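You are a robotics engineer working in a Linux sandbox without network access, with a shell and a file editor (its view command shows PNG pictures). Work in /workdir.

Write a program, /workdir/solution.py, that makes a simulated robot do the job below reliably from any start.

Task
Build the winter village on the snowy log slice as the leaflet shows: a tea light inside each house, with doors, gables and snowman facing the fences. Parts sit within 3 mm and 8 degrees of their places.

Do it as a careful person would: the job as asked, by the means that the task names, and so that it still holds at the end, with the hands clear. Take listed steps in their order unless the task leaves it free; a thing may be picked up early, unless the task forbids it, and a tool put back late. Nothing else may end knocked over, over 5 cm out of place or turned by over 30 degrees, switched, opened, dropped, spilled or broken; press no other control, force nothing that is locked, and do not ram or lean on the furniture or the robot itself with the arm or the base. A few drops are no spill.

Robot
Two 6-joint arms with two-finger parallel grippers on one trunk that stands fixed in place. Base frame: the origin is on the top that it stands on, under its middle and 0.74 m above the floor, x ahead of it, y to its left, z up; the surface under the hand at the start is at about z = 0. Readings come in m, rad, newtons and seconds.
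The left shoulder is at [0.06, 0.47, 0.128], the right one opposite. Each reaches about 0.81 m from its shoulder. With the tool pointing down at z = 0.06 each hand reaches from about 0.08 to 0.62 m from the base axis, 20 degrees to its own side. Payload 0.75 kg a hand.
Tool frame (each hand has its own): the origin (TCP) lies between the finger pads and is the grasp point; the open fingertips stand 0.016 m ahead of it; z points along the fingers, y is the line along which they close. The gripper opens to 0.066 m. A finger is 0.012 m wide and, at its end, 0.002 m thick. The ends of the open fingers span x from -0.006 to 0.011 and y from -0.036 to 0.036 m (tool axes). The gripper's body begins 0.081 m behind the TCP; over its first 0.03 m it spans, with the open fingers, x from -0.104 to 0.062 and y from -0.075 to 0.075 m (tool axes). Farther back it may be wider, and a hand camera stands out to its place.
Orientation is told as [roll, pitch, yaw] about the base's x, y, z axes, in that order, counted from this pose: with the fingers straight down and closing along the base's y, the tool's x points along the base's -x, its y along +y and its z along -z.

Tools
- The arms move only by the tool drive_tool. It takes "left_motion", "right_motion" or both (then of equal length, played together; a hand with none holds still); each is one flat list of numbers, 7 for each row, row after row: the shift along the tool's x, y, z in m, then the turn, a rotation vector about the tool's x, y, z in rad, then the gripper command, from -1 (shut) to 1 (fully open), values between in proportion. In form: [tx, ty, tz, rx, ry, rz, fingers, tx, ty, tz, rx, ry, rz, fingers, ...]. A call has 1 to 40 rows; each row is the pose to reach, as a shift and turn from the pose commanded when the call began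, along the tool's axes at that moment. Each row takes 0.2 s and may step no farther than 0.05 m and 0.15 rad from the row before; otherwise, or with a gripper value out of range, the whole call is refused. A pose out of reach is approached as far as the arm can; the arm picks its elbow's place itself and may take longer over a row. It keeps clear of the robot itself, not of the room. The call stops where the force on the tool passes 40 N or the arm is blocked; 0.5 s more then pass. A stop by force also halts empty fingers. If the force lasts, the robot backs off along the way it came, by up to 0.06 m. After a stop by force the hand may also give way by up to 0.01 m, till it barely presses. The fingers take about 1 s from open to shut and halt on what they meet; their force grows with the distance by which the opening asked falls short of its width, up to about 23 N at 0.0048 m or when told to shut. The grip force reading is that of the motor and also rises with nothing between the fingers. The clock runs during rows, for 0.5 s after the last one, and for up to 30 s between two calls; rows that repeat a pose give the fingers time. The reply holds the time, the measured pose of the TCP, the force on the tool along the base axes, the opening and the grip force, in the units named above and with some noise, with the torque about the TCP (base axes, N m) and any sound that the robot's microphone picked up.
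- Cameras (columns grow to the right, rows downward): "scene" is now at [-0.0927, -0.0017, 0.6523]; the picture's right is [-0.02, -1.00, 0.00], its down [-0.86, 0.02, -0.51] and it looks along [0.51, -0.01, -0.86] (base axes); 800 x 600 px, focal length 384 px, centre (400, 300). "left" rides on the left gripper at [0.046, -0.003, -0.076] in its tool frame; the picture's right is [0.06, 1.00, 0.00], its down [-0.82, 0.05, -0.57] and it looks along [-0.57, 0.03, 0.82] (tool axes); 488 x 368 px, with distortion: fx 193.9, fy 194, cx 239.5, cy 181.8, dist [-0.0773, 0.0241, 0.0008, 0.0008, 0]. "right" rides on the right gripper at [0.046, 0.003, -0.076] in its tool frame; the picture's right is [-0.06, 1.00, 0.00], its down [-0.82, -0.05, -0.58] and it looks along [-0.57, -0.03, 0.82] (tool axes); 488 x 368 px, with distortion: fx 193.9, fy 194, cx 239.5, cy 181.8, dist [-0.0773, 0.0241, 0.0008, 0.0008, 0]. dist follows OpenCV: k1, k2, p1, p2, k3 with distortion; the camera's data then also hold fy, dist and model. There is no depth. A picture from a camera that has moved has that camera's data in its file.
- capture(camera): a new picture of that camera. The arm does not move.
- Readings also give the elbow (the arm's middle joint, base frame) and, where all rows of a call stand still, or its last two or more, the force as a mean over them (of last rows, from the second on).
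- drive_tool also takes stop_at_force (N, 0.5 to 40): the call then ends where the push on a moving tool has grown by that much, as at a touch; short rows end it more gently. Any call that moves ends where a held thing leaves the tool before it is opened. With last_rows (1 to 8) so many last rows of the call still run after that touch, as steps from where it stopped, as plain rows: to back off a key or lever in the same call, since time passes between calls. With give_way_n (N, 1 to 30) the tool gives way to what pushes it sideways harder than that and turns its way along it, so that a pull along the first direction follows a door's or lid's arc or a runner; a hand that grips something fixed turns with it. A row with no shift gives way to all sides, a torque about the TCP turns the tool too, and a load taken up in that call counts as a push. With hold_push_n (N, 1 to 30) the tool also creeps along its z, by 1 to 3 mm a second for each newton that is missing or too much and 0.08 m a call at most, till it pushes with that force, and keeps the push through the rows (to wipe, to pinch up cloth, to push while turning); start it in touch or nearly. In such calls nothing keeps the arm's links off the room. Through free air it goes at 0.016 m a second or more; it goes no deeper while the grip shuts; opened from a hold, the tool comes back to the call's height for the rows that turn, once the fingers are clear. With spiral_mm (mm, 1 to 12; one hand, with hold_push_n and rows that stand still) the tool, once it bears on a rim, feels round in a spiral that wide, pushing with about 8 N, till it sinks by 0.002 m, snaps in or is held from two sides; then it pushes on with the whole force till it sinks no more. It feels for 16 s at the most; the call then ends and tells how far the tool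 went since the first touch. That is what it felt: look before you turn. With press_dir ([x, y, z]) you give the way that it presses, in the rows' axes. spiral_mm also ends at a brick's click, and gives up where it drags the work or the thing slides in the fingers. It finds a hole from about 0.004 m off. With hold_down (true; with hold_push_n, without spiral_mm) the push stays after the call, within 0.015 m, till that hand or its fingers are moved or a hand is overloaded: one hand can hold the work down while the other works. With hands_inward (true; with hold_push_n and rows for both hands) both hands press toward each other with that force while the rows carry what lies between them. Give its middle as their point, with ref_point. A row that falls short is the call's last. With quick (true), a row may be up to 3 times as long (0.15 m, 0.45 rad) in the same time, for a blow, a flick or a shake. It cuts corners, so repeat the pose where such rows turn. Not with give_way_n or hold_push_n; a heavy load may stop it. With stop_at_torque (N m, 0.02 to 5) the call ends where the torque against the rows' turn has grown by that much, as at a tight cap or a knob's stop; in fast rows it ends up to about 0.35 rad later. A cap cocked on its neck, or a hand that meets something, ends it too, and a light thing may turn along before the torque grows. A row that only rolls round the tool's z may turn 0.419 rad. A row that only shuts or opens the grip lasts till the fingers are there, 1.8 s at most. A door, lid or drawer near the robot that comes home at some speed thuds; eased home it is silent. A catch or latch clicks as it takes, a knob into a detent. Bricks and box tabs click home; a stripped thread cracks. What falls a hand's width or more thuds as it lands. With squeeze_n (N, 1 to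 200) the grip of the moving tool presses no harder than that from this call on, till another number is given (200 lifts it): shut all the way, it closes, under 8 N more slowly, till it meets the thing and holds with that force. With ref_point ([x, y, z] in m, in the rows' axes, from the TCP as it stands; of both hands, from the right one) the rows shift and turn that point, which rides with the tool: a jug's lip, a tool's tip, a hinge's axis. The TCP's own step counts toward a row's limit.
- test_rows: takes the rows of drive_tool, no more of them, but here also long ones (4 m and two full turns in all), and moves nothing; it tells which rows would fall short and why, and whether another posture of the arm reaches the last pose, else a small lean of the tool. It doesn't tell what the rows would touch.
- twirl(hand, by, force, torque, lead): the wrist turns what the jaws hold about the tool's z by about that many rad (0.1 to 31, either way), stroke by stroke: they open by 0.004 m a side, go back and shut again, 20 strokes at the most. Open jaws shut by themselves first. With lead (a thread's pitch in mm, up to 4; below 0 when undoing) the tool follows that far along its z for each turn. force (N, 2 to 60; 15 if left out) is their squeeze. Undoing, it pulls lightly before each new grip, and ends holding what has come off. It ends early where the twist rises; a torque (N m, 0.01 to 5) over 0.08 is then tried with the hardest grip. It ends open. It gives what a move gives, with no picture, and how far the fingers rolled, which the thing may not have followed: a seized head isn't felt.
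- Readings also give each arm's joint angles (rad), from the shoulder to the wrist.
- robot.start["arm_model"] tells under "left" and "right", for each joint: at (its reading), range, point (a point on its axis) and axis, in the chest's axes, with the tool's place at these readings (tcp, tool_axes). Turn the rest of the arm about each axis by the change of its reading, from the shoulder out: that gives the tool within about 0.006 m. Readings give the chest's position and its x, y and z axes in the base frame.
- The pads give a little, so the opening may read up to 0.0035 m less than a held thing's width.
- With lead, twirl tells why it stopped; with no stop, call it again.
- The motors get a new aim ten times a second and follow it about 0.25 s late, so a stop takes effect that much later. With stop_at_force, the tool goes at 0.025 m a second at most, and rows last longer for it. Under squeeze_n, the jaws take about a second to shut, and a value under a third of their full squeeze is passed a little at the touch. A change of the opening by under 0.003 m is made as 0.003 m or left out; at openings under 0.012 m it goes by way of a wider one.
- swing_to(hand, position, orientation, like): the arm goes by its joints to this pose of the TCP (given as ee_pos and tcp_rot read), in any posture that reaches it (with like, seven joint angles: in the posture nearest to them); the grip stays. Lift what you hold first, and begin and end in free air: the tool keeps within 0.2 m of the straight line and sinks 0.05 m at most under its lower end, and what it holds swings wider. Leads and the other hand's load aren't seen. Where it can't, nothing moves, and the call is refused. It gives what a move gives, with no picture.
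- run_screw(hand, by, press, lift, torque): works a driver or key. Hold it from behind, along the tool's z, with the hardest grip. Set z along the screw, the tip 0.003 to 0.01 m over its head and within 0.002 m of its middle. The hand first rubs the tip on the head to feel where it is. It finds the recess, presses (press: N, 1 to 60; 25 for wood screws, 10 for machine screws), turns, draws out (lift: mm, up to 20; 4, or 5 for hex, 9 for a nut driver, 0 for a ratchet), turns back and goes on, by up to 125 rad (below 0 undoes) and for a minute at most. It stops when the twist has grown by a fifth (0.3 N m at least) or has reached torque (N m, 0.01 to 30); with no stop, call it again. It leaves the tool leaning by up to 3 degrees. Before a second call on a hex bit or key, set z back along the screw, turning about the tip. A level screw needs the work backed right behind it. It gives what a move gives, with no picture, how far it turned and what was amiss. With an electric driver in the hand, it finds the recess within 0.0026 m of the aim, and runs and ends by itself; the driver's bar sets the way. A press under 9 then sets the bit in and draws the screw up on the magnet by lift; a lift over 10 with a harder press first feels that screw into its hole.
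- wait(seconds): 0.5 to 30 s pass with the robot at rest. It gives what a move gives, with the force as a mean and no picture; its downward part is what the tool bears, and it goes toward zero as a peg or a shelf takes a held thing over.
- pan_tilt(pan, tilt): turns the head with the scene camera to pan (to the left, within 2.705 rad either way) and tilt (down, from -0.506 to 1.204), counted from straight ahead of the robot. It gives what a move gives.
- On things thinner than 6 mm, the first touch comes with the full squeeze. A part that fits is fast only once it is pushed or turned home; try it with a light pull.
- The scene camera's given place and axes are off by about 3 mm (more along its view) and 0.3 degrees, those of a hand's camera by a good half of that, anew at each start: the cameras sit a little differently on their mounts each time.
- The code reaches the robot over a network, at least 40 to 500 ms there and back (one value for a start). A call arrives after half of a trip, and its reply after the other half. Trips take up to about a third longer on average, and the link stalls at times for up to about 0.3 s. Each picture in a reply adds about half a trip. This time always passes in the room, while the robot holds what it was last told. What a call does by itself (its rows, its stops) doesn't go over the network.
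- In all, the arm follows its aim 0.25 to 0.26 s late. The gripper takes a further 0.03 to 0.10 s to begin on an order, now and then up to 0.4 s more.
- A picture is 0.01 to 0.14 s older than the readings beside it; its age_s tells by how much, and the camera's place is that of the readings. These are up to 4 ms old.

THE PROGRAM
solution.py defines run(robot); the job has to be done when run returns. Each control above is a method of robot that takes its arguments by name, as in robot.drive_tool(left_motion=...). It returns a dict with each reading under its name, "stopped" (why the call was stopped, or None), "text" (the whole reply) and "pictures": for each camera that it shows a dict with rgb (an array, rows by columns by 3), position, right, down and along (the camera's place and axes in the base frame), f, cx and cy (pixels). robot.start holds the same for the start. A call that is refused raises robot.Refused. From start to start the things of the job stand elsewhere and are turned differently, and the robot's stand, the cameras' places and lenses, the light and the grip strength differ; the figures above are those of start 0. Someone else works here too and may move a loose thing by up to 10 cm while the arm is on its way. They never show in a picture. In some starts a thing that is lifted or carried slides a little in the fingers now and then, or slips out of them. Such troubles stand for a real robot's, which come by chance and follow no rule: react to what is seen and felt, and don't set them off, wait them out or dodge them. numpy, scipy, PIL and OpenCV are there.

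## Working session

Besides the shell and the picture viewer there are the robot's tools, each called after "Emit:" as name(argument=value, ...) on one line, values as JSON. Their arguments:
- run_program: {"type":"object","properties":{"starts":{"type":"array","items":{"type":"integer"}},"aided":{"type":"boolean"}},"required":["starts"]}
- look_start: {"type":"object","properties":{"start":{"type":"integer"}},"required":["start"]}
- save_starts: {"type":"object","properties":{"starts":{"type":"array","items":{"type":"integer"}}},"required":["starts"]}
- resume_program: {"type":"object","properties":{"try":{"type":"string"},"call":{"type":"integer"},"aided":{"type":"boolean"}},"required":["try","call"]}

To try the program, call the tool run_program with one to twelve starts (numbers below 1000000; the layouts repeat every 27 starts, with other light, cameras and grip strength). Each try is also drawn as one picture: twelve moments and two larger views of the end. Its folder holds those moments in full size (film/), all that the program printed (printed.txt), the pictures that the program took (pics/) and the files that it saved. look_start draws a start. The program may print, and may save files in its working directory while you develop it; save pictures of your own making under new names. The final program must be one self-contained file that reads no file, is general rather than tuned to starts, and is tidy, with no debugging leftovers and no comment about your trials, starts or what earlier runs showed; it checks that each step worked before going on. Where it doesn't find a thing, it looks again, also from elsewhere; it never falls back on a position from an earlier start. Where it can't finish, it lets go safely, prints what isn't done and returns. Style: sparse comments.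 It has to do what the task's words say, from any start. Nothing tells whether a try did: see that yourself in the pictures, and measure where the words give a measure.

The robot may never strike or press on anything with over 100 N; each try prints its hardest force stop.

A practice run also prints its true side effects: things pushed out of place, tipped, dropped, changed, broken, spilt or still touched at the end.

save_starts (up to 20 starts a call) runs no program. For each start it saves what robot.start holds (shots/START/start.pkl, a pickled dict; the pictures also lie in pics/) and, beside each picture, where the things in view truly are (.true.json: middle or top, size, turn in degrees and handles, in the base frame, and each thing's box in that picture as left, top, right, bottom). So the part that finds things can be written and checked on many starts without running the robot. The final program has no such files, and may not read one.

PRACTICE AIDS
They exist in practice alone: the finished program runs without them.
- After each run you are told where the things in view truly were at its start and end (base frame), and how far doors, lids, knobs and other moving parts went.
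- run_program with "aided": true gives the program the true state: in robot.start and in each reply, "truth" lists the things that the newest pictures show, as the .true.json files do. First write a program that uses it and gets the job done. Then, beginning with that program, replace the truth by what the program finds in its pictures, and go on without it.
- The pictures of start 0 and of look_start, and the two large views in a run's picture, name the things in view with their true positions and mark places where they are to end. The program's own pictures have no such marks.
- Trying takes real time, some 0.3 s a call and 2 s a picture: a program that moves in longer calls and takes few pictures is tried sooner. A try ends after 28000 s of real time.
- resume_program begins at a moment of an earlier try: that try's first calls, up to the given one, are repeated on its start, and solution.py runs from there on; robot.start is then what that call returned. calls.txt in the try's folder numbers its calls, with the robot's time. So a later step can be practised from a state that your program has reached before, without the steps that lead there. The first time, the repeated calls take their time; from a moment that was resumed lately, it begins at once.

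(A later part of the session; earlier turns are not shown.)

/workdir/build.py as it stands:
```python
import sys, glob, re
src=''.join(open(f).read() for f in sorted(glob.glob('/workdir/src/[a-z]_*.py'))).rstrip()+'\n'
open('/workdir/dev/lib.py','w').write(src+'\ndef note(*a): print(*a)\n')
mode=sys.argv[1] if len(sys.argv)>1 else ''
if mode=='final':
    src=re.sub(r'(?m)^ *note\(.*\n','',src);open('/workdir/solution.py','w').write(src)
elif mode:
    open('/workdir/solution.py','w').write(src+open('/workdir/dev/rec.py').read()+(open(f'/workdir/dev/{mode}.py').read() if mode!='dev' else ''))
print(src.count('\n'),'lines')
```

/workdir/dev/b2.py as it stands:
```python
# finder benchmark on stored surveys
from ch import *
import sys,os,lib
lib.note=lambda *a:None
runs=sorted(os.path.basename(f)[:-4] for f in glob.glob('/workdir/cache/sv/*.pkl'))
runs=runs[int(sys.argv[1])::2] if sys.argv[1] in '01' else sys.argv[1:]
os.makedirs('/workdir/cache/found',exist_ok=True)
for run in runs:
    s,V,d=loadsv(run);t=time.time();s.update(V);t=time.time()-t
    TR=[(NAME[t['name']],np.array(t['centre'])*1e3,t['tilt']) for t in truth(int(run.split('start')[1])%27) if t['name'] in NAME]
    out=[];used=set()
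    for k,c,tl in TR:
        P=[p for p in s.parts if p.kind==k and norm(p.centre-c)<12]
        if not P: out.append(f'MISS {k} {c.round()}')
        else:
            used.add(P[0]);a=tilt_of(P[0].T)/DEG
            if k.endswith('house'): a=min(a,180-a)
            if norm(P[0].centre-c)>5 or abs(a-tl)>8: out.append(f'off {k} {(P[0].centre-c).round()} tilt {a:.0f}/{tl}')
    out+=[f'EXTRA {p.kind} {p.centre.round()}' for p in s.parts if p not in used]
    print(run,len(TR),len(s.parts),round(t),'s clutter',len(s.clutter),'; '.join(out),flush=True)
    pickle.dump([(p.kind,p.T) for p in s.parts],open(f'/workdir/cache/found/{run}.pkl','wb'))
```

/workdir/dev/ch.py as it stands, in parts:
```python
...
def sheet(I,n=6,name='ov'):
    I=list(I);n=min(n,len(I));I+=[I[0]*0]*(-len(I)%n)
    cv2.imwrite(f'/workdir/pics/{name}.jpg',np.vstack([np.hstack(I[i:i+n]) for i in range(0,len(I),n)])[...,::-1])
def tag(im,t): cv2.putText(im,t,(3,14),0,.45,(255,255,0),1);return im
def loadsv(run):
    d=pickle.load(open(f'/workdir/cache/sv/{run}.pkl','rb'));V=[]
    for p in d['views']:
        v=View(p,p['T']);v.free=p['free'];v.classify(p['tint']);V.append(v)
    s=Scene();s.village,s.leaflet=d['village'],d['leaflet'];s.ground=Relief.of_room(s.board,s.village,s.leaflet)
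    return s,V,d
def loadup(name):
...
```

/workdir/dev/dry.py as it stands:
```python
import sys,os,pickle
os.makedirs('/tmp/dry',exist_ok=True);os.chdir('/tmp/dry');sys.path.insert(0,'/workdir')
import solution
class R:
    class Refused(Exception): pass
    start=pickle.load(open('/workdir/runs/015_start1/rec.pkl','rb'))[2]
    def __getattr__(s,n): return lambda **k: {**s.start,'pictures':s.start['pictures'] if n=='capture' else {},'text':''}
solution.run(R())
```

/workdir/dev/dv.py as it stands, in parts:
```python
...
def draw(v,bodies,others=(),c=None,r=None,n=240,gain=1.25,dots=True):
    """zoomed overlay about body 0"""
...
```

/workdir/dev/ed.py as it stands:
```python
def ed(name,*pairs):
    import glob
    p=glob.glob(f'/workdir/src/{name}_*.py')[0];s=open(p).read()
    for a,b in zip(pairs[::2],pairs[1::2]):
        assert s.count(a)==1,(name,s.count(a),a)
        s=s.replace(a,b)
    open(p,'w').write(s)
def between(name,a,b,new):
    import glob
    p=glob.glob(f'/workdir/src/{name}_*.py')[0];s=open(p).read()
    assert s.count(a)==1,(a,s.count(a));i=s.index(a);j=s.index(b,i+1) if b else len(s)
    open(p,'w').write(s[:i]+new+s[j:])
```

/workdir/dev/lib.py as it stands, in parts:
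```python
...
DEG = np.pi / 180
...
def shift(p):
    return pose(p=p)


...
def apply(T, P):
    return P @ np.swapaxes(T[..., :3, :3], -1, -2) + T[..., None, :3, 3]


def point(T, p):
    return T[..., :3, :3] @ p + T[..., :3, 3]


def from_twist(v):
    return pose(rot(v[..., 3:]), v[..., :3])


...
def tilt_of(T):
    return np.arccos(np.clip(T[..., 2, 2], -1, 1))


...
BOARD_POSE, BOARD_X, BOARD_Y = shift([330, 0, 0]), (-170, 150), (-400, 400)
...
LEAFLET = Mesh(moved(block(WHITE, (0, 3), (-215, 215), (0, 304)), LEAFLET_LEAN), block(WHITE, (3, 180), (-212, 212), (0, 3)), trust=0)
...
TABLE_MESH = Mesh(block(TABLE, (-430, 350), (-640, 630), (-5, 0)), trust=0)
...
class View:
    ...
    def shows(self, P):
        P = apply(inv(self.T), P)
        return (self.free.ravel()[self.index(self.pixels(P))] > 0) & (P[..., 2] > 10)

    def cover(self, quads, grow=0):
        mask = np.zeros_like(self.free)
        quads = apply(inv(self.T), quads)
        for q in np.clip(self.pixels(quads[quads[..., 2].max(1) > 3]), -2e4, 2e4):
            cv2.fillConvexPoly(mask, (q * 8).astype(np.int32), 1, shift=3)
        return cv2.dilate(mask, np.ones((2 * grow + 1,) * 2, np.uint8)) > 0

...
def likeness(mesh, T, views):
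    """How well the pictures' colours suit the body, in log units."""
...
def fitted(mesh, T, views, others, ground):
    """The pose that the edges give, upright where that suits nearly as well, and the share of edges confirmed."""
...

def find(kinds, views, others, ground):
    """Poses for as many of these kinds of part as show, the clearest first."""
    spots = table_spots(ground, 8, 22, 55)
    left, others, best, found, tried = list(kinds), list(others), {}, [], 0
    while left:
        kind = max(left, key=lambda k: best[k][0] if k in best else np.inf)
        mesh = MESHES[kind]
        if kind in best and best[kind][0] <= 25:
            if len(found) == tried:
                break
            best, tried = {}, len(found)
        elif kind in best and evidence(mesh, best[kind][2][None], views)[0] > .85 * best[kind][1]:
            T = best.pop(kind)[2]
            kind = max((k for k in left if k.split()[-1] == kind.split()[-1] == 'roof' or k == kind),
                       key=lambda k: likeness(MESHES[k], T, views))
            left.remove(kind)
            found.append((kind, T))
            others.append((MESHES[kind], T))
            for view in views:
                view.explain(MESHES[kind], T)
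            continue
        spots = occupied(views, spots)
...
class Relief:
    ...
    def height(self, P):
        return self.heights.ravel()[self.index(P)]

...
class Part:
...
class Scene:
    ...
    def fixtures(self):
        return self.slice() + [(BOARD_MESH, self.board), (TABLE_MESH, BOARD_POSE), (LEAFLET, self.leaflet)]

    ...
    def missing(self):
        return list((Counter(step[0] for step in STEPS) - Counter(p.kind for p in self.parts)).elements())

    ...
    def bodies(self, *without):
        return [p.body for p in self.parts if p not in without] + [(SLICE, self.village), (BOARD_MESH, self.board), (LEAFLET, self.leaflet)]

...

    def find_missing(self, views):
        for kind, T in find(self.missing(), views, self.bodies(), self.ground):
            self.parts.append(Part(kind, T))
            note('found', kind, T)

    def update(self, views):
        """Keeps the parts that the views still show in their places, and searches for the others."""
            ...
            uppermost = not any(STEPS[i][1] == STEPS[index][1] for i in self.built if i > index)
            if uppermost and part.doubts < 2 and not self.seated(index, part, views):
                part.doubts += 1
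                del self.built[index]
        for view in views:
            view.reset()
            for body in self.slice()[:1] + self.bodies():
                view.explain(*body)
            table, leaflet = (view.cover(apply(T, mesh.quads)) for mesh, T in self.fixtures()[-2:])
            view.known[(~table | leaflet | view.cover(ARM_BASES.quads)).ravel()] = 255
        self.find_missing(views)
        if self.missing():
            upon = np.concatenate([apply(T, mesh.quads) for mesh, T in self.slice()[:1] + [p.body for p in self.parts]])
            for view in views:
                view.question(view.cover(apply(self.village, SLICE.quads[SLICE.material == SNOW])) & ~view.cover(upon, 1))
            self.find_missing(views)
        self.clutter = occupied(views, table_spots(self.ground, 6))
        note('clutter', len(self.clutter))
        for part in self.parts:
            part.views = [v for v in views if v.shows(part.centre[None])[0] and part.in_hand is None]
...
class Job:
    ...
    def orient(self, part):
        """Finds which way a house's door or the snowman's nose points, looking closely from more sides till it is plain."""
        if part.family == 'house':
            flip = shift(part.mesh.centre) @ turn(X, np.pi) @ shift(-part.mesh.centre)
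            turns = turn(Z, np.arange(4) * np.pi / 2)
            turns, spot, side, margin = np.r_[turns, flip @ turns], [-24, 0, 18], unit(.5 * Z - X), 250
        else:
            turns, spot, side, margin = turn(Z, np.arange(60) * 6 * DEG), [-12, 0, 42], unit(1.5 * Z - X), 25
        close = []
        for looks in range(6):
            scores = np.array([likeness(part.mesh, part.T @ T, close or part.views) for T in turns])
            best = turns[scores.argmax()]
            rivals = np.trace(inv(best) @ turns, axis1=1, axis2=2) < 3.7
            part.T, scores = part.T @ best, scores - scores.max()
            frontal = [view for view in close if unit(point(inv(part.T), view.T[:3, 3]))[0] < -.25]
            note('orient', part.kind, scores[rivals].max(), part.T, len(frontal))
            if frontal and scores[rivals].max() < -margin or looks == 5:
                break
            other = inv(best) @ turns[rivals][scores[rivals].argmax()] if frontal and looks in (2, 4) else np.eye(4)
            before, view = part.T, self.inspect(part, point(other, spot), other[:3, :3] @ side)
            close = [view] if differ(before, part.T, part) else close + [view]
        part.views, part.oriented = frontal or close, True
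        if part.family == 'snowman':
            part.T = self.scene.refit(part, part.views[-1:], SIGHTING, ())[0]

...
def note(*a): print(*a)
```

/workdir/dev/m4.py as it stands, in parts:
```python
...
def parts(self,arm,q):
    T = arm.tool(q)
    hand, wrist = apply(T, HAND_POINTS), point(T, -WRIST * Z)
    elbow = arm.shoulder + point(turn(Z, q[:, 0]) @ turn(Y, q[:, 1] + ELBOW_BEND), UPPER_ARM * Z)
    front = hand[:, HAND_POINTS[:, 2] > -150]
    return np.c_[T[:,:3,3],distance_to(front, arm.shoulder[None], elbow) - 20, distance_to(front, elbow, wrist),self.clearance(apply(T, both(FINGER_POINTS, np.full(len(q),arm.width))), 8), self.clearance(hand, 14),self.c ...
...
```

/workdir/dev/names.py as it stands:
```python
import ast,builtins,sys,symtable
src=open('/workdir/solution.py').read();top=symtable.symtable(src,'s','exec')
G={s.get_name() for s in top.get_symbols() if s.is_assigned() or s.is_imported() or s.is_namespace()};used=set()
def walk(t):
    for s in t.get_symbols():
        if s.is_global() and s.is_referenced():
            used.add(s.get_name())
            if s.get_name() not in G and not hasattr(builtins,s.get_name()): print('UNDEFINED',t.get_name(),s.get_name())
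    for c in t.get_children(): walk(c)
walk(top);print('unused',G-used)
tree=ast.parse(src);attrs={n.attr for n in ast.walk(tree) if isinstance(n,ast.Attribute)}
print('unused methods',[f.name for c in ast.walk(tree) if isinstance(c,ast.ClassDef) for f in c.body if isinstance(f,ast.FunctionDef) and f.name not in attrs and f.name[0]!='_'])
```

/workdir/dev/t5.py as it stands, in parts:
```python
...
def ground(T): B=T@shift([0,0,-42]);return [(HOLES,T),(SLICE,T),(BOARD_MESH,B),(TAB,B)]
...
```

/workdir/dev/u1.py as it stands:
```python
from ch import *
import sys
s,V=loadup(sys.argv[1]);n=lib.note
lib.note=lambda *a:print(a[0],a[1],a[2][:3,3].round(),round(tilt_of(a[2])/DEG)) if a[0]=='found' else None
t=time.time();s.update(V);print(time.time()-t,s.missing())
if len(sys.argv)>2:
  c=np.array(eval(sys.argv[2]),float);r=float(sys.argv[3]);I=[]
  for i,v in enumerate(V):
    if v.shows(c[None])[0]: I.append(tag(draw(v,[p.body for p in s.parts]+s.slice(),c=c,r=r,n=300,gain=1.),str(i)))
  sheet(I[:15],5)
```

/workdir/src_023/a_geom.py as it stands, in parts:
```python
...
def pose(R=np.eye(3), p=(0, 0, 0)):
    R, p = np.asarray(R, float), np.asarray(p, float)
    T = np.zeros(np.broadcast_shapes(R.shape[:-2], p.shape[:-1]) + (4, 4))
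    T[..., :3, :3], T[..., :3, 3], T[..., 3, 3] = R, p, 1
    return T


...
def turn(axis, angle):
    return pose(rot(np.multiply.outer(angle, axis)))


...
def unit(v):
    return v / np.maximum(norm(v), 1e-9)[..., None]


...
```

View /workdir/pics/ov.jpg

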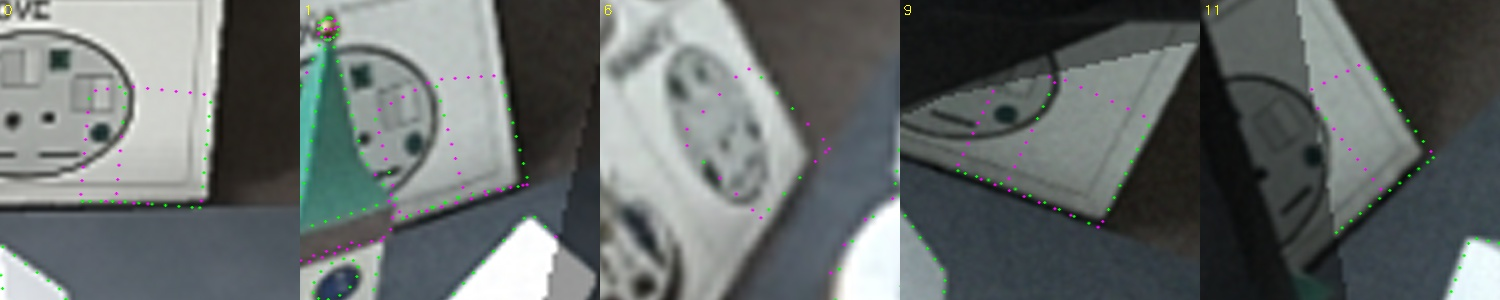

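```bash
cd /workdir && cat > /tmp/t.py <<'E'
from ch import *
s,V=loadup('023.105.754');lib.note=lambda *a:None
s.update(V);p=s.parts[-1];print(p.kind,p.T.round(2));O=s.bodies(p)
I=[]
T=p.T;c=p.centre
ax=abs(T[2,:3]).argmax();d=T[:3,ax]*np.sign(T[2,ax]);F=shift(c)@from_twist(np.r_[0,0,0,np.cross(d,Z)])@shift(-c)@T
P=apply(F,p.mesh.corners);F=shift((s.ground.height(P)-P[:,2]).max()*Z)@F
print(point(F,p.mesh.centre),tilt_of(F)/DEG,s.ground.height(P).max())
G,sh=fitted(p.mesh,F,V,O,s.ground);print(point(G,p.mesh.centre),tilt_of(G)/DEG,sh)
for TT in (T,G):
  I+=[tag(draw(v,[(p.mesh,TT)],n=300,gain=1.),str(i)) for i,v in enumerate(V) if v.shows(c[None])[0]][:5]
sheet(I,len(I)//2)
E
dev/py /tmp/t.py; sed -n 212,240p src/b_models.py
```

```text
fence [[   0.28   -0.01   -0.96  252.39]
 [  -0.      1.     -0.01 -272.96]
 [   0.96    0.01    0.28   14.86]
 [   0.      0.      0.      1.  ]]
[ 236.05 -273.19   21.94] 89.79211824868666 20.0
[ 236.12 -273.14   19.66] 73.42848616341622 0.5097425967543203
                      (.5, 74))),
    'snowman': snowman_mesh(), 'fence': fence_mesh(),
}

# The slice's frame is at the middle of its top; x points away from the fences.
SLICE_SIZE, SLICE_HEIGHT, CHAMFER, BOARD_HEIGHT, RACK_HEIGHT = np.array([110, 155]), 30, 1.6, 12, 20
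RECESSES = {
    'red': ((20, 88), SQUARE * 24.6), 'white': ((60, 12), SQUARE * 24.6), 'blue': ((18, -94), SQUARE * 24.6),
    'tower': ((68, -42), SQUARE * 13.5), 'back': ((76, 68), ROUND * 8.5), 'left': ((-36, 112), ROUND * 8.5),
    'right': ((-42, -108), ROUND * 8.5), 'lamp': ((-16, -30), ROUND * 7.5), 'snowman': ((-20, 22), ROUND * 10.5),
    'left slot': ((-72, 48), SQUARE * (2.55, 28.6)), 'right slot': ((-72, -48), SQUARE * (2.55, 28.6)),
}
SNOW_LINE = circle(36) * SLICE_SIZE * (.97 + .022 * circle(36)[:, :1])
SLICE = Mesh(loft(circle(36) * SLICE_SIZE + [2, 0], BARK, (1, -SLICE_HEIGHT), (1, -CHAMFER, WOOD)),
             flat(level(SNOW_LINE, 0), SNOW, WOOD), trust=.03)
HOLES = Mesh(*[flat(level(outline + at, .05 - CHAMFER), HOLE, SNOW) for at, outline in RECESSES.values()])

# The board's frame is on the table, under the middle of the slice's place.
BOARD_POSE, BOARD_X, BOARD_Y = shift([330, 0, 0]), (-170, 150), (-400, 400)
RACKS = (((-132, -108), (-383, -217)), ((-28, 8), (-288, -188)), ((-38, -2), (187, 223)), ((-28, 8), (257, 293)))
BOARD_POINTS = level(np.mgrid[-160:145:10, -390:395:10].reshape(2, -1).T, BOARD_HEIGHT)
BOARD_POINTS = apply(BOARD_POSE, BOARD_POINTS[norm(BOARD_POINTS[:, :2] / (SLICE_SIZE + 20)) > 1])
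BOARD_MESH = Mesh(block(WOOD, BOARD_X, BOARD_Y, (0, BOARD_HEIGHT), BOARD), *[block(WOOD, *r, (BOARD_HEIGHT, RACK_HEIGHT)) for r in RACKS], trust=.5)

# The leaflet's frame is on the table, at the middle of its foot; it stands somewhere along the board's far edge.
LEAFLET_POSE, LEAFLET_LEAN = BOARD_POSE @ shift(173 * X), turn(Y, 30 * DEG)
LEAFLET = Mesh(moved(block(WHITE, (0, 3), (-215, 215), (0, 304)), LEAFLET_LEAN), block(WHITE, (3, 180), (-212, 212), (0, 3)), trust=0)
# Middle and half size of what overhangs the table: the leaflet's sheet, and the window from its sill up.
SHEET, WINDOW = (LEAFLET_LEAN @ shift([4, 0, 152]), (8, 216, 154)), (shift([680, 330, 556]), (42, 460, 400))
```

View /workdir/pics/ov.jpg

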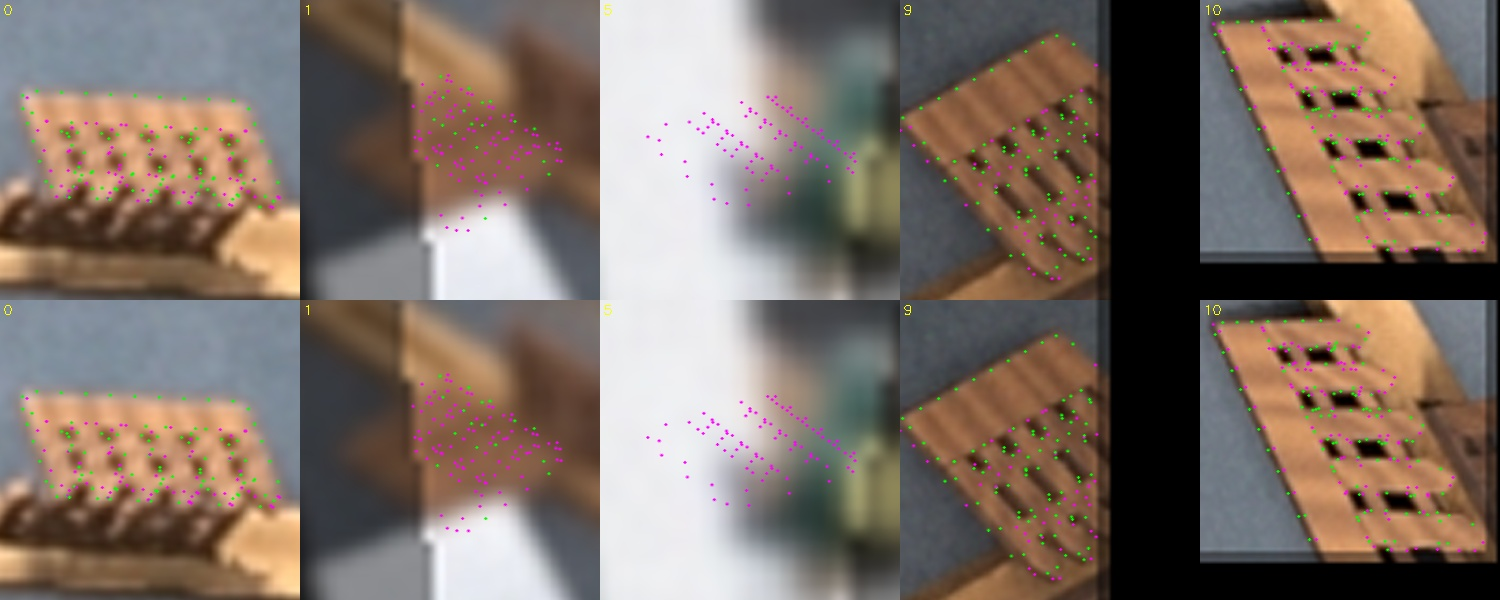

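```bash
cd /workdir && cat > /tmp/e.py <<'E'
from ed import *
ed('g','''            table, leaflet = (view.cover(apply(T, mesh.quads)) for mesh, T in self.fixtures()[-2:])
''','''            table, leaflet = view.cover(apply(BOARD_POSE, TABLE_MESH.quads)), view.cover(apply(self.leaflet, LEAFLET.quads), 3)
''',
'''    def find_missing(self, views):
        for kind, T in find(self.missing(), views, self.bodies(), self.ground):''','''    def find_missing(self, views, least):
        for kind, T in find(self.missing(), views, self.bodies(), self.ground, least):''',
'''        self.find_missing(views)
        if''','''        self.find_missing(views, 120)
        if''','''            self.find_missing(views)
''','''            self.find_missing(views, 25)
''')
ed('c','def find(kinds, views, others, ground):','def find(kinds, views, others, ground, least):',
'as show, the clearest first.','as show with the least score, the clearest first.','best[kind][0] <= 25','best[kind][0] <= least',
'''            T = best.pop(kind)[2]
''','''            note('score', kind, best[kind][0])
            T = best.pop(kind)[2]
''')
E
dev/py /tmp/e.py && python build.py >/dev/null
sed -i "s/if a\[0\]=='found' else None/if a[0]=='found' else print(round(a[2]),end=' ') if a[0]=='score' else None/" dev/u1.py
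for n in $(ls cache/up | sed 's/.pkl//'); do echo -n "== $n "; dev/py u1.py $n; done 2>&1
sed -i 's/^lib.note=lambda \*a:None/SC=[];lib.note=lambda *a:SC.append((round(a[2]),a[1])) if a[0]=="score" else None/; s/out+=\[f.EXTRA {p.kind} {p.centre.round()}. for p in s.parts if p not in used\]/out+=[f"EXTRA {p.kind} {p.centre.round()}" for p in s.parts if p not in used and p.kind not in ("fence","lamp","snowman")]+[str(sorted(SC)[:2])];SC.clear()/' dev/b2.py; dev/two b2.py
```

```text
== 023.103.230 6361 found blue house [344. 303.  44.] 96
3.5152955055236816 []
== 023.103.505 9129 found red house [320.  71.  66.] 90
2413 found red roof [273.  -7.  42.] 0
14.809524536132812 []
== 023.103.524 2886 found red roof [272.  -8.  42.] 0
7.666095733642578 []
== 023.103.565 1765 found green fir [346.  78.  66.] 104
2577 found red roof [272.  -7.  42.] 0
7.009275436401367 []
== 023.103.584 2991 found red roof [272.  -7.  42.] 0
8.234382152557373 []
== 023.103.635 2424 found red roof [272.  -7.  42.] 0
4.766210556030273 []
== 023.103.734 2245 found green fir [338.  58.  65.] 103
1987 found red roof [272.  -7.  42.] 0
8.012129783630371 []
== 023.103.753 2037 found red roof [272.  -7.  42.] 0
7.925466537475586 []
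== 023.103.785 1270 found red roof [272.  -7.  42.] 0
4.044465065002441 []
== 023.103.818 796 found red roof [272.  -7.  42.] 0
4.13582444190979 []
== 023.105.605 736 found snowman [ 164. -197.   25.] 109
4.914536952972412 []
== 023.105.718 3.9747583866119385 []
== 023.105.754 655 found fence [ 253. -273.   15.] 77
4.064046382904053 []
== 023.105.851 4.84520411491394 []
019_start10 15 18 13 s clutter 437 [(206, 'lamp'), (534, 'fence')]
019_start17 15 18 11 s clutter 218 [(216, 'green fir'), (386, 'lamp')]
019_start4 15 18 13 s clutter 162 [(326, 'lamp'), (769, 'fence')]
019_start6 15 18 13 s clutter 323 [(382, 'lamp'), (559, 'fence')]
020_start54 15 18 12 s clutter 237 [(320, 'lamp'), (439, 'snowman')]
020_start56 15 18 9 s clutter 201 [(440, 'lamp'), (675, 'fence')]
020_start58 15 18 13 s clutter 216 [(245, 'lamp'), (615, 'fence')]
020_start60 15 18 12 s clutter 315 [(409, 'lamp'), (487, 'snowman')]
020_start62 15 18 12 s clutter 198 [(443, 'lamp'), (579, 'fence')]
021_start67 15 18 10 s clutter 227 [(237, 'lamp'), (336, 'fence')]
021_start69 15 18 14 s clutter 223 [(222, 'lamp'), (422, 'snowman')]
021_start72 15 18 11 s clutter 174 [(255, 'lamp'), (436, 'snowman')]
021_start74 15 18 17 s clutter 318 [(325, 'lamp'), (414, 'fence')]
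019_start11 15 18 13 s clutter 201 EXTRA red roof [ 502. -405.   27.]; [(317, 'lamp'), (639, 'fence')]
019_start23 15 18 12 s clutter 210 off white house [ 2.  1. -1.] tilt 0/90; [(271, 'lamp'), (287, 'snowman')]
019_start5 15 18 13 s clutter 182 [(272, 'lamp'), (525, 'fence')]
019_start9 15 18 11 s clutter 306 [(368, 'lamp'), (414, 'snowman')]
020_start55 15 18 12 s clutter 231 [(272, 'lamp'), (403, 'fence')]
020_start57 15 18 14 s clutter 153 [(279, 'lamp'), (405, 'fence')]
020_start59 15 18 13 s clutter 211 [(273, 'lamp'), (380, 'fence')]
020_start61 15 18 13 s clutter 327 [(233, 'lamp'), (451, 'fence')]
021_start66 15 18 14 s clutter 503 [(442, 'lamp'), (599, 'snowman')]
021_start68 15 18 9 s clutter 252 [(298, 'lamp'), (477, 'fence')]
021_start70 15 18 11 s clutter 278 [(225, 'lamp'), (409, 'snowman')]
021_start73 15 18 14 s clutter 424 [(433, 'lamp'), (678, 'fence')]
```

```bash
cd /workdir && cat > /tmp/e.py <<'E'
from ed import *
ed('g','self.find_missing(views, 25)','self.find_missing(views, 50)')
ed('h','''            flip = shift(part.mesh.centre) @ turn(X, np.pi) @ shift(-part.mesh.centre)
            turns = turn(Z, np.arange(4) * np.pi / 2)
            turns, spot, side, margin = np.r_[turns, flip @ turns], [-24, 0, 18], unit(.5 * Z - X), 250
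''','''            turns = shift(part.mesh.centre) @ pose(Rotation.create_group('O').as_matrix()) @ shift(-part.mesh.centre)
            spot, side, margin = [-24, 0, 18], unit(.5 * Z - X), 250
''')
E
dev/py /tmp/e.py && python build.py >/dev/null; sed -n 1,102p src/a_geom.py | grep -n -A6 "def pose"; cat > /tmp/t.py <<'E'
from ch import *
import os,sys
lib.note=lambda *a:None
runs=sorted(os.path.basename(f)[:-4] for f in glob.glob('/workdir/cache/sv/*.pkl'))[int(sys.argv[1])::2]
for run in runs:
    s,V,d=loadsv(run);s.parts=[Part(k,T) for k,T in pickle.load(open(f'/workdir/cache/found/{run}.pkl','rb'))];s.update(V);o=[]
    for p in s.parts:
        if p.family=='house':
            turns=shift(p.mesh.centre)@pose(Rotation.create_group('O').as_matrix())@shift(-p.mesh.centre);t=time.time()
            sc=np.array([likeness(p.mesh,p.T@T,p.views) for T in turns]);i=np.argsort(-sc)
            o.append(f"{p.kind[:3]} {tilt_of(p.T@turns[i[0]])/DEG:.0f} next {tilt_of(p.T@turns[i[1]])/DEG:.0f} by {sc[i[0]]-sc[i[1]]:.0f}")
    print(run,' | '.join(sorted(o)),round(time.time()-t,1),p.mesh.centre if 0 else '',flush=True)
E
cp /tmp/t.py dev/o9.py; dev/two o9.py
```

```text
20:def pose(R=np.eye(3), p=(0, 0, 0)):
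21-    R, p = np.asarray(R, float), np.asarray(p, float)
22-    T = np.zeros(np.broadcast_shapes(R.shape[:-2], p.shape[:-1]) + (4, 4))
23-    T[..., :3, :3], T[..., :3, 3], T[..., 3, 3] = R, p, 1
24-    return T
25-
26-
019_start10 blu 0 next 0 by 26 | red 0 next 0 by 565 | whi 20 next 20 by 36 0.0 
019_start17 blu 0 next 0 by 619 | red 0 next 0 by 873 | whi 0 next 0 by 537 0.1 
019_start4 blu 0 next 0 by 912 | red 15 next 15 by 87 | whi 0 next 0 by 695 0.0 
019_start6 blu 0 next 0 by 779 | red 0 next 0 by 26 | whi 0 next 0 by 225 0.1 
020_start54 blu 0 next 0 by 437 | red 33 next 33 by 1340 | whi 0 next 0 by 323 0.1 
020_start56 blu 0 next 0 by 1282 | red 0 next 0 by 339 | whi 0 next 0 by 49 0.1 
020_start58 blu 0 next 0 by 837 | red 15 next 15 by 55 | whi 0 next 0 by 553 0.1 
020_start60 blu 0 next 0 by 620 | red 0 next 0 by 1 | whi 0 next 0 by 491 0.1 
020_start62 blu 0 next 0 by 773 | red 17 next 17 by 5 | whi 21 next 21 by 273 0.1 
021_start67 blu 18 next 18 by 2 | red 0 next 0 by 716 | whi 0 next 0 by 725 0.1 
021_start69 blu 0 next 0 by 906 | red 0 next 0 by 614 | whi 0 next 0 by 77 0.1 
021_start72 blu 0 next 0 by 589 | red 15 next 15 by 0 | whi 0 next 0 by 444 0.0 
021_start74 blu 0 next 0 by 931 | red 0 next 0 by 489 | whi 0 next 0 by 293 0.1 
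019_start11 blu 0 next 0 by 871 | red 15 next 15 by 889 | whi 0 next 0 by 558 0.1 
019_start23 blu 0 next 0 by 735 | red 0 next 0 by 748 | whi 90 next 90 by 200 0.1 
019_start5 blu 0 next 0 by 713 | red 0 next 0 by 598 | whi 0 next 0 by 930 0.1 
019_start9 blu 0 next 0 by 363 | red 0 next 0 by 569 | whi 0 next 0 by 490 0.1 
020_start55 blu 0 next 0 by 765 | red 0 next 0 by 683 | whi 0 next 0 by 886 0.1 
020_start57 blu 0 next 0 by 1099 | red 0 next 0 by 597 | whi 0 next 0 by 302 0.1 
020_start59 blu 0 next 0 by 658 | red 0 next 0 by 547 | whi 0 next 0 by 862 0.1 
020_start61 blu 0 next 0 by 1098 | red 0 next 0 by 409 | whi 0 next 0 by 56 0.0 
021_start66 blu 0 next 0 by 820 | red 15 next 15 by 1 | whi 0 next 0 by 455 0.1 
021_start68 blu 0 next 0 by 829 | red 21 next 21 by 1293 | whi 0 next 0 by 364 0.1 
021_start70 blu 0 next 0 by 625 | red 0 next 0 by 407 | whi 0 next 0 by 1004 0.1 
021_start73 blu 0 next 0 by 551 | red 26 next 26 by 1385 | whi 0 next 0 by 890 0.1 
```

```bash
cd /workdir && python build.py x3 && python dev/names.py; timeout 100 python dev/dry.py | tail -5; df -h /workdir | tail -1
```

```text
1974 lines
unused {'HOLE', 'run'}
unused methods []
Not done: the fence (right slot).
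END calls 155 wall 38 in calls 0

/dev/vda        252G   11G   71G  13% /
```

Emit:
run_program(starts=[108,109,110,114,116,119,131,134])

```text
start 108: the program ran to its end; ended at 1209 s after 753 calls; force stops 0; side effects: none; picture: runs/024_start108/film.png
truly, at the start (base frame, m): snowy log slice middle [0.33, 0.0, 0.027], turned -90.0 degrees; battery tea light middle [0.114, 0.342, 0.018], turned 78.0 degrees; red cottage middle [0.498, 0.367, 0.032], turned -108.0 degrees; red gabled roof middle [0.469, -0.42, 0.026], turned 72.0 degrees; battery tea light middle [0.175, 0.07, 0.03], turned -87.0 degrees; white chapel middle [0.3, 0.389, 0.035], turned 158.0 degrees; white gabled roof middle [0.371, -0.247, 0.032], turned -90.0 degrees; battery tea light middle [0.126, 0.177, 0.018], turned -27.0 degrees; blue cottage middle [0.398, 0.387, 0.035], turned 152.0 degrees; blue gabled roof middle [0.306, -0.42, 0.026], turned 176.0 degrees; clock tower middle [0.375, 0.197, 0.058], turned 139.0 degrees; tower spire middle [0.282, -0.193, 0.041], turned -84.0 degrees; green village fir middle [0.32, 0.275, 0.055], turned -90.0 degrees; green village fir middle [0.31, 0.205, 0.055], turned -90.0 degrees; teal village fir middle [0.577, -0.294, 0.012], turned 84.0 degrees; picket fence middle [0.21, -0.255, 0.029], turned -90.0 degrees
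truly, at the end (base frame, m): snowy log slice middle [0.33, 0.0, 0.027], turned -90.0 degrees; red cottage middle [0.348, 0.088, 0.059], turned -91.0 degrees; red gabled roof middle [0.348, 0.088, 0.095], turned -90.0 degrees; white chapel middle [0.388, 0.012, 0.059], turned -90.0 degrees; white gabled roof middle [0.388, 0.013, 0.095], turned -90.0 degrees; blue cottage middle [0.347, -0.093, 0.059], turned -90.0 degrees; blue gabled roof middle [0.347, -0.093, 0.095], turned -90.0 degrees; clock tower middle [0.396, -0.042, 0.078], turned 0.0 degrees; tower spire middle [0.397, -0.042, 0.143], turned -1.0 degrees; green village fir middle [0.292, 0.113, 0.075], turned -133.0 degrees; green village fir middle [0.404, 0.068, 0.075], turned 112.0 degrees; teal village fir middle [0.286, -0.107, 0.063], turned 42.0 degrees; picket fence middle [0.256, 0.048, 0.049], turned -90.0 degrees; picket fence middle [0.256, -0.047, 0.049], turned -90.0 degrees; little snowman middle [0.308, 0.022, 0.06], turned -90.0 degrees; model street lantern middle [0.312, -0.03, 0.069], turned -55.0 degrees
[754] clutter 277
END calls 754 wall 1593 in calls 1479

start 109: the program ran to its end; ended at 1221 s after 743 calls; force stops 0; side effects: none; picture: runs/024_start109/film.png
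truly, at the start (base frame, m): snowy log slice middle [0.329, 0.002, 0.027], turned -90.0 degrees; battery tea light middle [0.132, 0.324, 0.018], turned -25.0 degrees; red cottage middle [0.396, 0.389, 0.035], turned 77.0 degrees; red gabled roof middle [0.391, -0.364, 0.032], turned 159.0 degrees; battery tea light middle [0.115, 0.244, 0.018], turned -9.0 degrees; white chapel middle [0.392, 0.299, 0.035], turned 14.0 degrees; white gabled roof middle [0.419, -0.263, 0.032], turned -100.0 degrees; battery tea light middle [0.237, 0.293, 0.03], turned 27.0 degrees; blue cottage middle [0.272, 0.362, 0.035], turned 131.0 degrees; blue gabled roof middle [0.305, -0.392, 0.032], turned 174.0 degrees; clock tower middle [0.423, 0.197, 0.058], turned -90.0 degrees; tower spire middle [0.362, -0.192, 0.041], turned -165.0 degrees; green village fir middle [0.475, 0.385, 0.055], turned -138.0 degrees; green village fir middle [0.308, 0.207, 0.055], turned -90.0 degrees; teal village fir middle [0.28, -0.285, 0.043], turned 17.0 degrees; picket fence middle [0.209, -0.253, 0.029], turned -90.0 degrees
truly, at the end (base frame, m): snowy log slice middle [0.329, 0.002, 0.027], turned -90.0 degrees; red cottage middle [0.347, 0.09, 0.059], turned -90.0 degrees; red gabled roof middle [0.347, 0.091, 0.095], turned 90.0 degrees; white chapel middle [0.387, 0.014, 0.059], turned -89.0 degrees; white gabled roof middle [0.387, 0.014, 0.095], turned -90.0 degrees; blue cottage middle [0.346, -0.092, 0.059], turned -90.0 degrees; blue gabled roof middle [0.346, -0.091, 0.095], turned -90.0 degrees; clock tower middle [0.395, -0.04, 0.078], turned -90.0 degrees; tower spire middle [0.396, -0.039, 0.143], turned -90.0 degrees; green village fir middle [0.403, 0.07, 0.075], turned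 179.0 degrees; green village fir middle [0.291, 0.114, 0.075], turned 54.0 degrees; teal village fir middle [0.285, -0.106, 0.063], turned -126.0 degrees; picket fence middle [0.255, -0.046, 0.049], turned -89.0 degrees; picket fence middle [0.255, 0.05, 0.049], turned -90.0 degrees; little snowman middle [0.306, 0.024, 0.06], turned -90.0 degrees; model street lantern middle [0.311, -0.028, 0.069], turned -92.0 degrees
[744] clutter 265
END calls 744 wall 1673 in calls 1560

start 110: the program ran to its end; ended at 1184 s after 663 calls; force stops 0; side effects: none; picture: runs/024_start110/film.png
truly, at the start (base frame, m): snowy log slice middle [0.33, 0.0, 0.027], turned -90.0 degrees; battery tea light middle [0.169, 0.302, 0.03], turned -168.0 degrees; red cottage middle [0.449, 0.378, 0.035], turned 17.0 degrees; red gabled roof middle [0.467, -0.381, 0.032], turned -104.0 degrees; battery tea light middle [0.184, 0.049, 0.03], turned -108.0 degrees; white chapel middle [0.475, 0.261, 0.035], turned 127.0 degrees; white gabled roof middle [0.42, -0.265, 0.032], turned -100.0 degrees; battery tea light middle [0.188, -0.045, 0.03], turned 10.0 degrees; blue cottage middle [0.351, 0.347, 0.035], turned -30.0 degrees; blue gabled roof middle [0.307, -0.415, 0.028], turned 131.0 degrees; clock tower middle [0.425, 0.195, 0.058], turned -90.0 degrees; tower spire middle [0.43, -0.185, 0.041], turned -70.0 degrees; green village fir middle [0.291, 0.268, 0.055], turned -165.0 degrees; green village fir middle [0.269, 0.189, 0.055], turned 85.0 degrees; teal village fir middle [0.383, -0.336, 0.043], turned 5.0 degrees; picket fence middle [0.21, -0.255, 0.029], turned -90.0 degrees
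truly, at the end (base frame, m): snowy log slice middle [0.33, 0.0, 0.027], turned -90.0 degrees; red cottage middle [0.348, 0.088, 0.059], turned -90.0 degrees; red gabled roof middle [0.348, 0.089, 0.095], turned 90.0 degrees; white chapel middle [0.388, 0.012, 0.059], turned -90.0 degrees; white gabled roof middle [0.388, 0.013, 0.095], turned -90.0 degrees; blue cottage middle [0.347, -0.094, 0.059], turned -90.0 degrees; blue gabled roof middle [0.347, -0.094, 0.095], turned -90.0 degrees; clock tower middle [0.396, -0.042, 0.078], turned -90.0 degrees; tower spire middle [0.396, -0.042, 0.143], turned 0.0 degrees; green village fir middle [0.292, 0.112, 0.075], turned 160.0 degrees; green village fir middle [0.404, 0.068, 0.075], turned -84.0 degrees; teal village fir middle [0.286, -0.108, 0.063], turned -122.0 degrees; picket fence middle [0.256, -0.048, 0.049], turned -90.0 degrees; picket fence middle [0.256, 0.048, 0.049], turned -90.0 degrees; little snowman middle [0.307, 0.022, 0.06], turned -90.0 degrees; model street lantern middle [0.312, -0.03, 0.069], turned -111.0 degrees
[664] clutter 328
END calls 664 wall 1601 in calls 1509

start 114: the program ran to its end; ended at 966 s after 655 calls; force stops 0; side effects: none; picture: runs/024_start114/film.png
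truly, at the start (base frame, m): snowy log slice middle [0.33, 0.0, 0.027], turned -90.0 degrees; battery tea light middle [0.218, 0.383, 0.03], turned 5.0 degrees; red cottage middle [0.475, 0.375, 0.035], turned 141.0 degrees; red gabled roof middle [0.406, -0.376, 0.032], turned -59.0 degrees; battery tea light middle [0.12, 0.137, 0.018], turned 115.0 degrees; white chapel middle [0.42, 0.272, 0.035], turned -170.0 degrees; white gabled roof middle [0.42, -0.265, 0.032], turned -100.0 degrees; battery tea light middle [0.145, -0.022, 0.024], turned -36.0 degrees; blue cottage middle [0.286, 0.346, 0.035], turned -113.0 degrees; blue gabled roof middle [0.289, -0.391, 0.032], turned -92.0 degrees; clock tower middle [0.398, 0.183, 0.058], turned 176.0 degrees; tower spire middle [0.396, -0.182, 0.041], turned 3.0 degrees; green village fir middle [0.293, 0.266, 0.055], turned -8.0 degrees; green village fir middle [0.342, 0.212, 0.055], turned -97.0 degrees; teal village fir middle [0.359, -0.274, 0.043], turned 0.0 degrees; picket fence middle [0.21, -0.255, 0.029], turned -90.0 degrees
truly, at the end (base frame, m): snowy log slice middle [0.33, 0.0, 0.027], turned -90.0 degrees; red cottage middle [0.348, 0.087, 0.059], turned -90.0 degrees; red gabled roof middle [0.348, 0.088, 0.095], turned -90.0 degrees; white chapel middle [0.388, 0.011, 0.059], turned -90.0 degrees; white gabled roof middle [0.389, 0.012, 0.095], turned 90.0 degrees; blue cottage middle [0.346, -0.094, 0.059], turned -90.0 degrees; blue gabled roof middle [0.347, -0.094, 0.095], turned -90.0 degrees; clock tower middle [0.396, -0.042, 0.078], turned 180.0 degrees; tower spire middle [0.396, -0.042, 0.143], turned -1.0 degrees; green village fir middle [0.292, 0.112, 0.075], turned 143.0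 degrees; green village fir middle [0.404, 0.068, 0.075], turned -107.0 degrees; teal village fir middle [0.286, -0.108, 0.063], turned 17.0 degrees; picket fence middle [0.256, -0.048, 0.049], turned -90.0 degrees; picket fence middle [0.256, 0.048, 0.049], turned -90.0 degrees; little snowman middle [0.307, 0.022, 0.06], turned -89.0 degrees; model street lantern middle [0.312, -0.031, 0.069], turned -54.0 degrees
[656] clutter 265
END calls 656 wall 1385 in calls 1291

start 116: the program ran to its end; ended at 257 s after 107 calls; force stops 0; side effects: none; picture: runs/024_start116/film.png
truly, at the start (base frame, m): snowy log slice middle [0.33, 0.0, 0.027], turned -90.0 degrees; battery tea light middle [0.188, 0.391, 0.03], turned 42.0 degrees; red cottage middle [0.495, 0.351, 0.032], turned 148.0 degrees; red gabled roof middle [0.464, -0.367, 0.032], turned 42.0 degrees; battery tea light middle [0.178, 0.279, 0.03], turned 169.0 degrees; white chapel middle [0.502, 0.25, 0.03], turned -169.0 degrees; white gabled roof middle [0.479, -0.264, 0.032], turned -144.0 degrees; battery tea light middle [0.264, 0.433, 0.017], turned 179.0 degrees; blue cottage middle [0.353, 0.357, 0.035], turned 77.0 degrees; blue gabled roof middle [0.274, -0.366, 0.032], turned 133.0 degrees; clock tower middle [0.425, 0.195, 0.058], turned -90.0 degrees; tower spire middle [0.397, -0.201, 0.041], turned -14.0 degrees; green village fir middle [0.289, 0.282, 0.055], turned -104.0 degrees; green village fir middle [0.36, 0.203, 0.055], turned 98.0 degrees; teal village fir middle [0.32, -0.27, 0.043], turned -90.0 degrees; picket fence middle [0.21, -0.255, 0.029], turned -90.0 degrees
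truly, at the end (base frame, m): snowy log slice middle [0.332, -0.002, 0.027], turned -90.0 degrees; battery tea light middle [0.391, 0.009, 0.05], turned 157.0 degrees; red cottage middle [0.495, 0.351, 0.031], turned 149.0 degrees; red gabled roof middle [0.464, -0.367, 0.032], turned 41.0 degrees; battery tea light middle [0.351, 0.085, 0.05], turned -178.0 degrees; white chapel middle [0.502, 0.25, 0.03], turned -169.0 degrees; white gabled roof middle [0.479, -0.264, 0.032], turned -144.0 degrees; battery tea light middle [0.263, 0.433, 0.017], turned 179.0 degrees; blue cottage middle [0.353, 0.357, 0.035], turned 77.0 degrees; blue gabled roof middle [0.274, -0.366, 0.032], turned 133.0 degrees; clock tower middle [0.425, 0.195, 0.058], turned -90.0 degrees; tower spire middle [0.397, -0.201, 0.041], turned -14.0 degrees; green village fir middle [0.289, 0.282, 0.055], turned -104.0 degrees; green village fir middle [0.36, 0.203, 0.055], turned 97.0 degrees; teal village fir middle [0.32, -0.27, 0.043], turned -90.0 degrees; picket fence middle [0.21, -0.255, 0.029], turned -90.0 degrees
Not done: the fence (right slot).
END calls 108 wall 325 in calls 252

start 119: the program ran to its end; ended at 1138 s after 737 calls; force stops 0; side effects: none; picture: runs/024_start119/film.png
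truly, at the start (base frame, m): snowy log slice middle [0.33, 0.0, 0.027], turned -90.0 degrees; battery tea light middle [0.143, 0.328, 0.024], turned -68.0 degrees; red cottage middle [0.498, 0.362, 0.031], turned -42.0 degrees; battery tea light middle [0.134, 0.201, 0.018], turned -112.0 degrees; white chapel middle [0.398, 0.277, 0.035], turned 136.0 degrees; white gabled roof middle [0.42, -0.265, 0.032], turned -100.0 degrees; battery tea light middle [0.163, 0.129, 0.03], turned 16.0 degrees; blue cottage middle [0.333, 0.372, 0.035], turned 54.0 degrees; blue gabled roof middle [0.307, -0.399, 0.032], turned 66.0 degrees; clock tower middle [0.425, 0.195, 0.058], turned -90.0 degrees; tower spire middle [0.43, -0.185, 0.041], turned -70.0 degrees; green village fir middle [0.275, 0.266, 0.055], turned -135.0 degrees; green village fir middle [0.28, 0.201, 0.055], turned 9.0 degrees; teal village fir middle [0.284, -0.296, 0.043], turned 169.0 degrees; picket fence middle [0.21, -0.255, 0.029], turned -90.0 degrees; picket fence middle [0.21, -0.345, 0.029], turned -90.0 degrees
truly, at the end (base frame, m): snowy log slice middle [0.33, 0.001, 0.027], turned -90.0 degrees; red cottage middle [0.348, 0.089, 0.059], turned -90.0 degrees; red gabled roof middle [0.348, 0.089, 0.095], turned -90.0 degrees; white chapel middle [0.388, 0.013, 0.059], turned -90.0 degrees; white gabled roof middle [0.388, 0.013, 0.095], turned 89.0 degrees; blue cottage middle [0.347, -0.093, 0.059], turned -90.0 degrees; blue gabled roof middle [0.347, -0.093, 0.095], turned 89.0 degrees; clock tower middle [0.396, -0.041, 0.078], turned -90.0 degrees; tower spire middle [0.396, -0.041, 0.143], turned -1.0 degrees; green village fir middle [0.292, 0.113, 0.075], turned -152.0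 degrees; green village fir middle [0.404, 0.068, 0.075], turned -153.0 degrees; teal village fir middle [0.286, -0.107, 0.063], turned 28.0 degrees; picket fence middle [0.258, 0.049, 0.049], turned -90.0 degrees; picket fence middle [0.257, -0.047, 0.049], turned -90.0 degrees; little snowman middle [0.309, 0.023, 0.06], turned 76.0 degrees; model street lantern middle [0.312, -0.029, 0.069], turned -93.0 degrees
[738] clutter 352
END calls 738 wall 1571 in calls 1465

start 131: the program ran to its end; ended at 1059 s after 657 calls; force stops 0; side effects: none; picture: runs/024_start131/film.png
truly, at the start (base frame, m): snowy log slice middle [0.33, 0.0, 0.027], turned -90.0 degrees; battery tea light middle [0.135, 0.335, 0.018], turned 117.0 degrees; red cottage middle [0.392, 0.355, 0.035], turned 17.0 degrees; red gabled roof middle [0.417, -0.42, 0.027], turned -155.0 degrees; battery tea light middle [0.161, 0.218, 0.03], turned 28.0 degrees; white chapel middle [0.533, 0.307, 0.024], turned -13.0 degrees; white gabled roof middle [0.455, -0.261, 0.032], turned 54.0 degrees; battery tea light middle [0.143, 0.159, 0.024], turned 64.0 degrees; blue cottage middle [0.304, 0.374, 0.035], turned -127.0 degrees; blue gabled roof middle [0.32, -0.355, 0.032], turned -10.0 degrees; clock tower middle [0.443, 0.186, 0.058], turned -15.0 degrees; tower spire middle [0.43, -0.185, 0.041], turned -70.0 degrees; green village fir middle [0.293, 0.26, 0.055], turned -175.0 degrees; green village fir middle [0.31, 0.205, 0.055], turned -90.0 degrees; teal village fir middle [0.456, -0.335, 0.043], turned 163.0 degrees; picket fence middle [0.21, -0.255, 0.029], turned -90.0 degrees
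truly, at the end (base frame, m): snowy log slice middle [0.33, 0.0, 0.027], turned -90.0 degrees; red cottage middle [0.349, 0.089, 0.059], turned -90.0 degrees; red gabled roof middle [0.349, 0.088, 0.095], turned -90.0 degrees; white chapel middle [0.389, 0.012, 0.059], turned -90.0 degrees; white gabled roof middle [0.389, 0.012, 0.095], turned 90.0 degrees; blue cottage middle [0.347, -0.093, 0.059], turned -90.0 degrees; blue gabled roof middle [0.347, -0.093, 0.095], turned 90.0 degrees; clock tower middle [0.396, -0.042, 0.078], turned 0.0 degrees; tower spire middle [0.396, -0.041, 0.143], turned 0.0 degrees; green village fir middle [0.404, 0.068, 0.075], turned 155.0 degrees; green village fir middle [0.292, 0.112, 0.075], turned -100.0 degrees; teal village fir middle [0.286, -0.107, 0.063], turned -152.0 degrees; picket fence middle [0.256, -0.048, 0.049], turned -90.0 degrees; picket fence middle [0.257, 0.049, 0.049], turned -90.0 degrees; little snowman middle [0.308, 0.022, 0.06], turned -89.0 degrees; model street lantern middle [0.312, -0.03, 0.069], turned -92.0 degrees
[658] clutter 267
END calls 658 wall 1435 in calls 1334

start 134: the program ran to its end; ended at 1034 s after 610 calls; force stops 0; side effects: none; picture: runs/024_start134/film.png
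truly, at the start (base frame, m): snowy log slice middle [0.329, -0.009, 0.027], turned -90.0 degrees; battery tea light middle [0.224, 0.407, 0.024], turned -5.0 degrees; red cottage middle [0.4, 0.294, 0.035], turned 85.0 degrees; red gabled roof middle [0.459, -0.382, 0.032], turned 20.0 degrees; battery tea light middle [0.243, 0.285, 0.03], turned 88.0 degrees; white chapel middle [0.495, 0.262, 0.031], turned -10.0 degrees; white gabled roof middle [0.415, -0.262, 0.032], turned -149.0 degrees; battery tea light middle [0.145, 0.196, 0.024], turned 29.0 degrees; blue cottage middle [0.319, 0.346, 0.035], turned -82.0 degrees; blue gabled roof middle [0.284, -0.386, 0.032], turned 114.0 degrees; clock tower middle [0.424, 0.186, 0.058], turned -90.0 degrees; tower spire middle [0.429, -0.194, 0.041], turned -70.0 degrees; green village fir middle [0.319, 0.266, 0.055], turned -90.0 degrees; green village fir middle [0.335, 0.185, 0.055], turned -120.0 degrees; teal village fir middle [0.489, -0.275, 0.031], turned -125.0 degrees; picket fence middle [0.209, -0.264, 0.029], turned -90.0 degrees
truly, at the end (base frame, m): snowy log slice middle [0.329, -0.009, 0.027], turned -90.0 degrees; red cottage middle [0.347, 0.079, 0.059], turned -90.0 degrees; red gabled roof middle [0.347, 0.08, 0.095], turned -90.0 degrees; white chapel middle [0.387, 0.003, 0.059], turned -90.0 degrees; white gabled roof middle [0.387, 0.003, 0.095], turned -90.0 degrees; blue cottage middle [0.345, -0.103, 0.059], turned -90.0 degrees; blue gabled roof middle [0.346, -0.102, 0.095], turned -90.0 degrees; clock tower middle [0.395, -0.051, 0.078], turned -91.0 degrees; tower spire middle [0.395, -0.051, 0.143], turned -1.0 degrees; green village fir middle [0.403, 0.059, 0.075],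 turned -117.0 degrees; green village fir middle [0.291, 0.103, 0.075], turned 30.0 degrees; teal village fir middle [0.285, -0.117, 0.063], turned -113.0 degrees; picket fence middle [0.255, -0.056, 0.049], turned -90.0 degrees; picket fence middle [0.256, 0.04, 0.049], turned -90.0 degrees; little snowman middle [0.306, 0.013, 0.06], turned -90.0 degrees; model street lantern middle [0.311, -0.039, 0.069], turned 173.0 degrees
[611] clutter 182
END calls 611 wall 1381 in calls 1298
```

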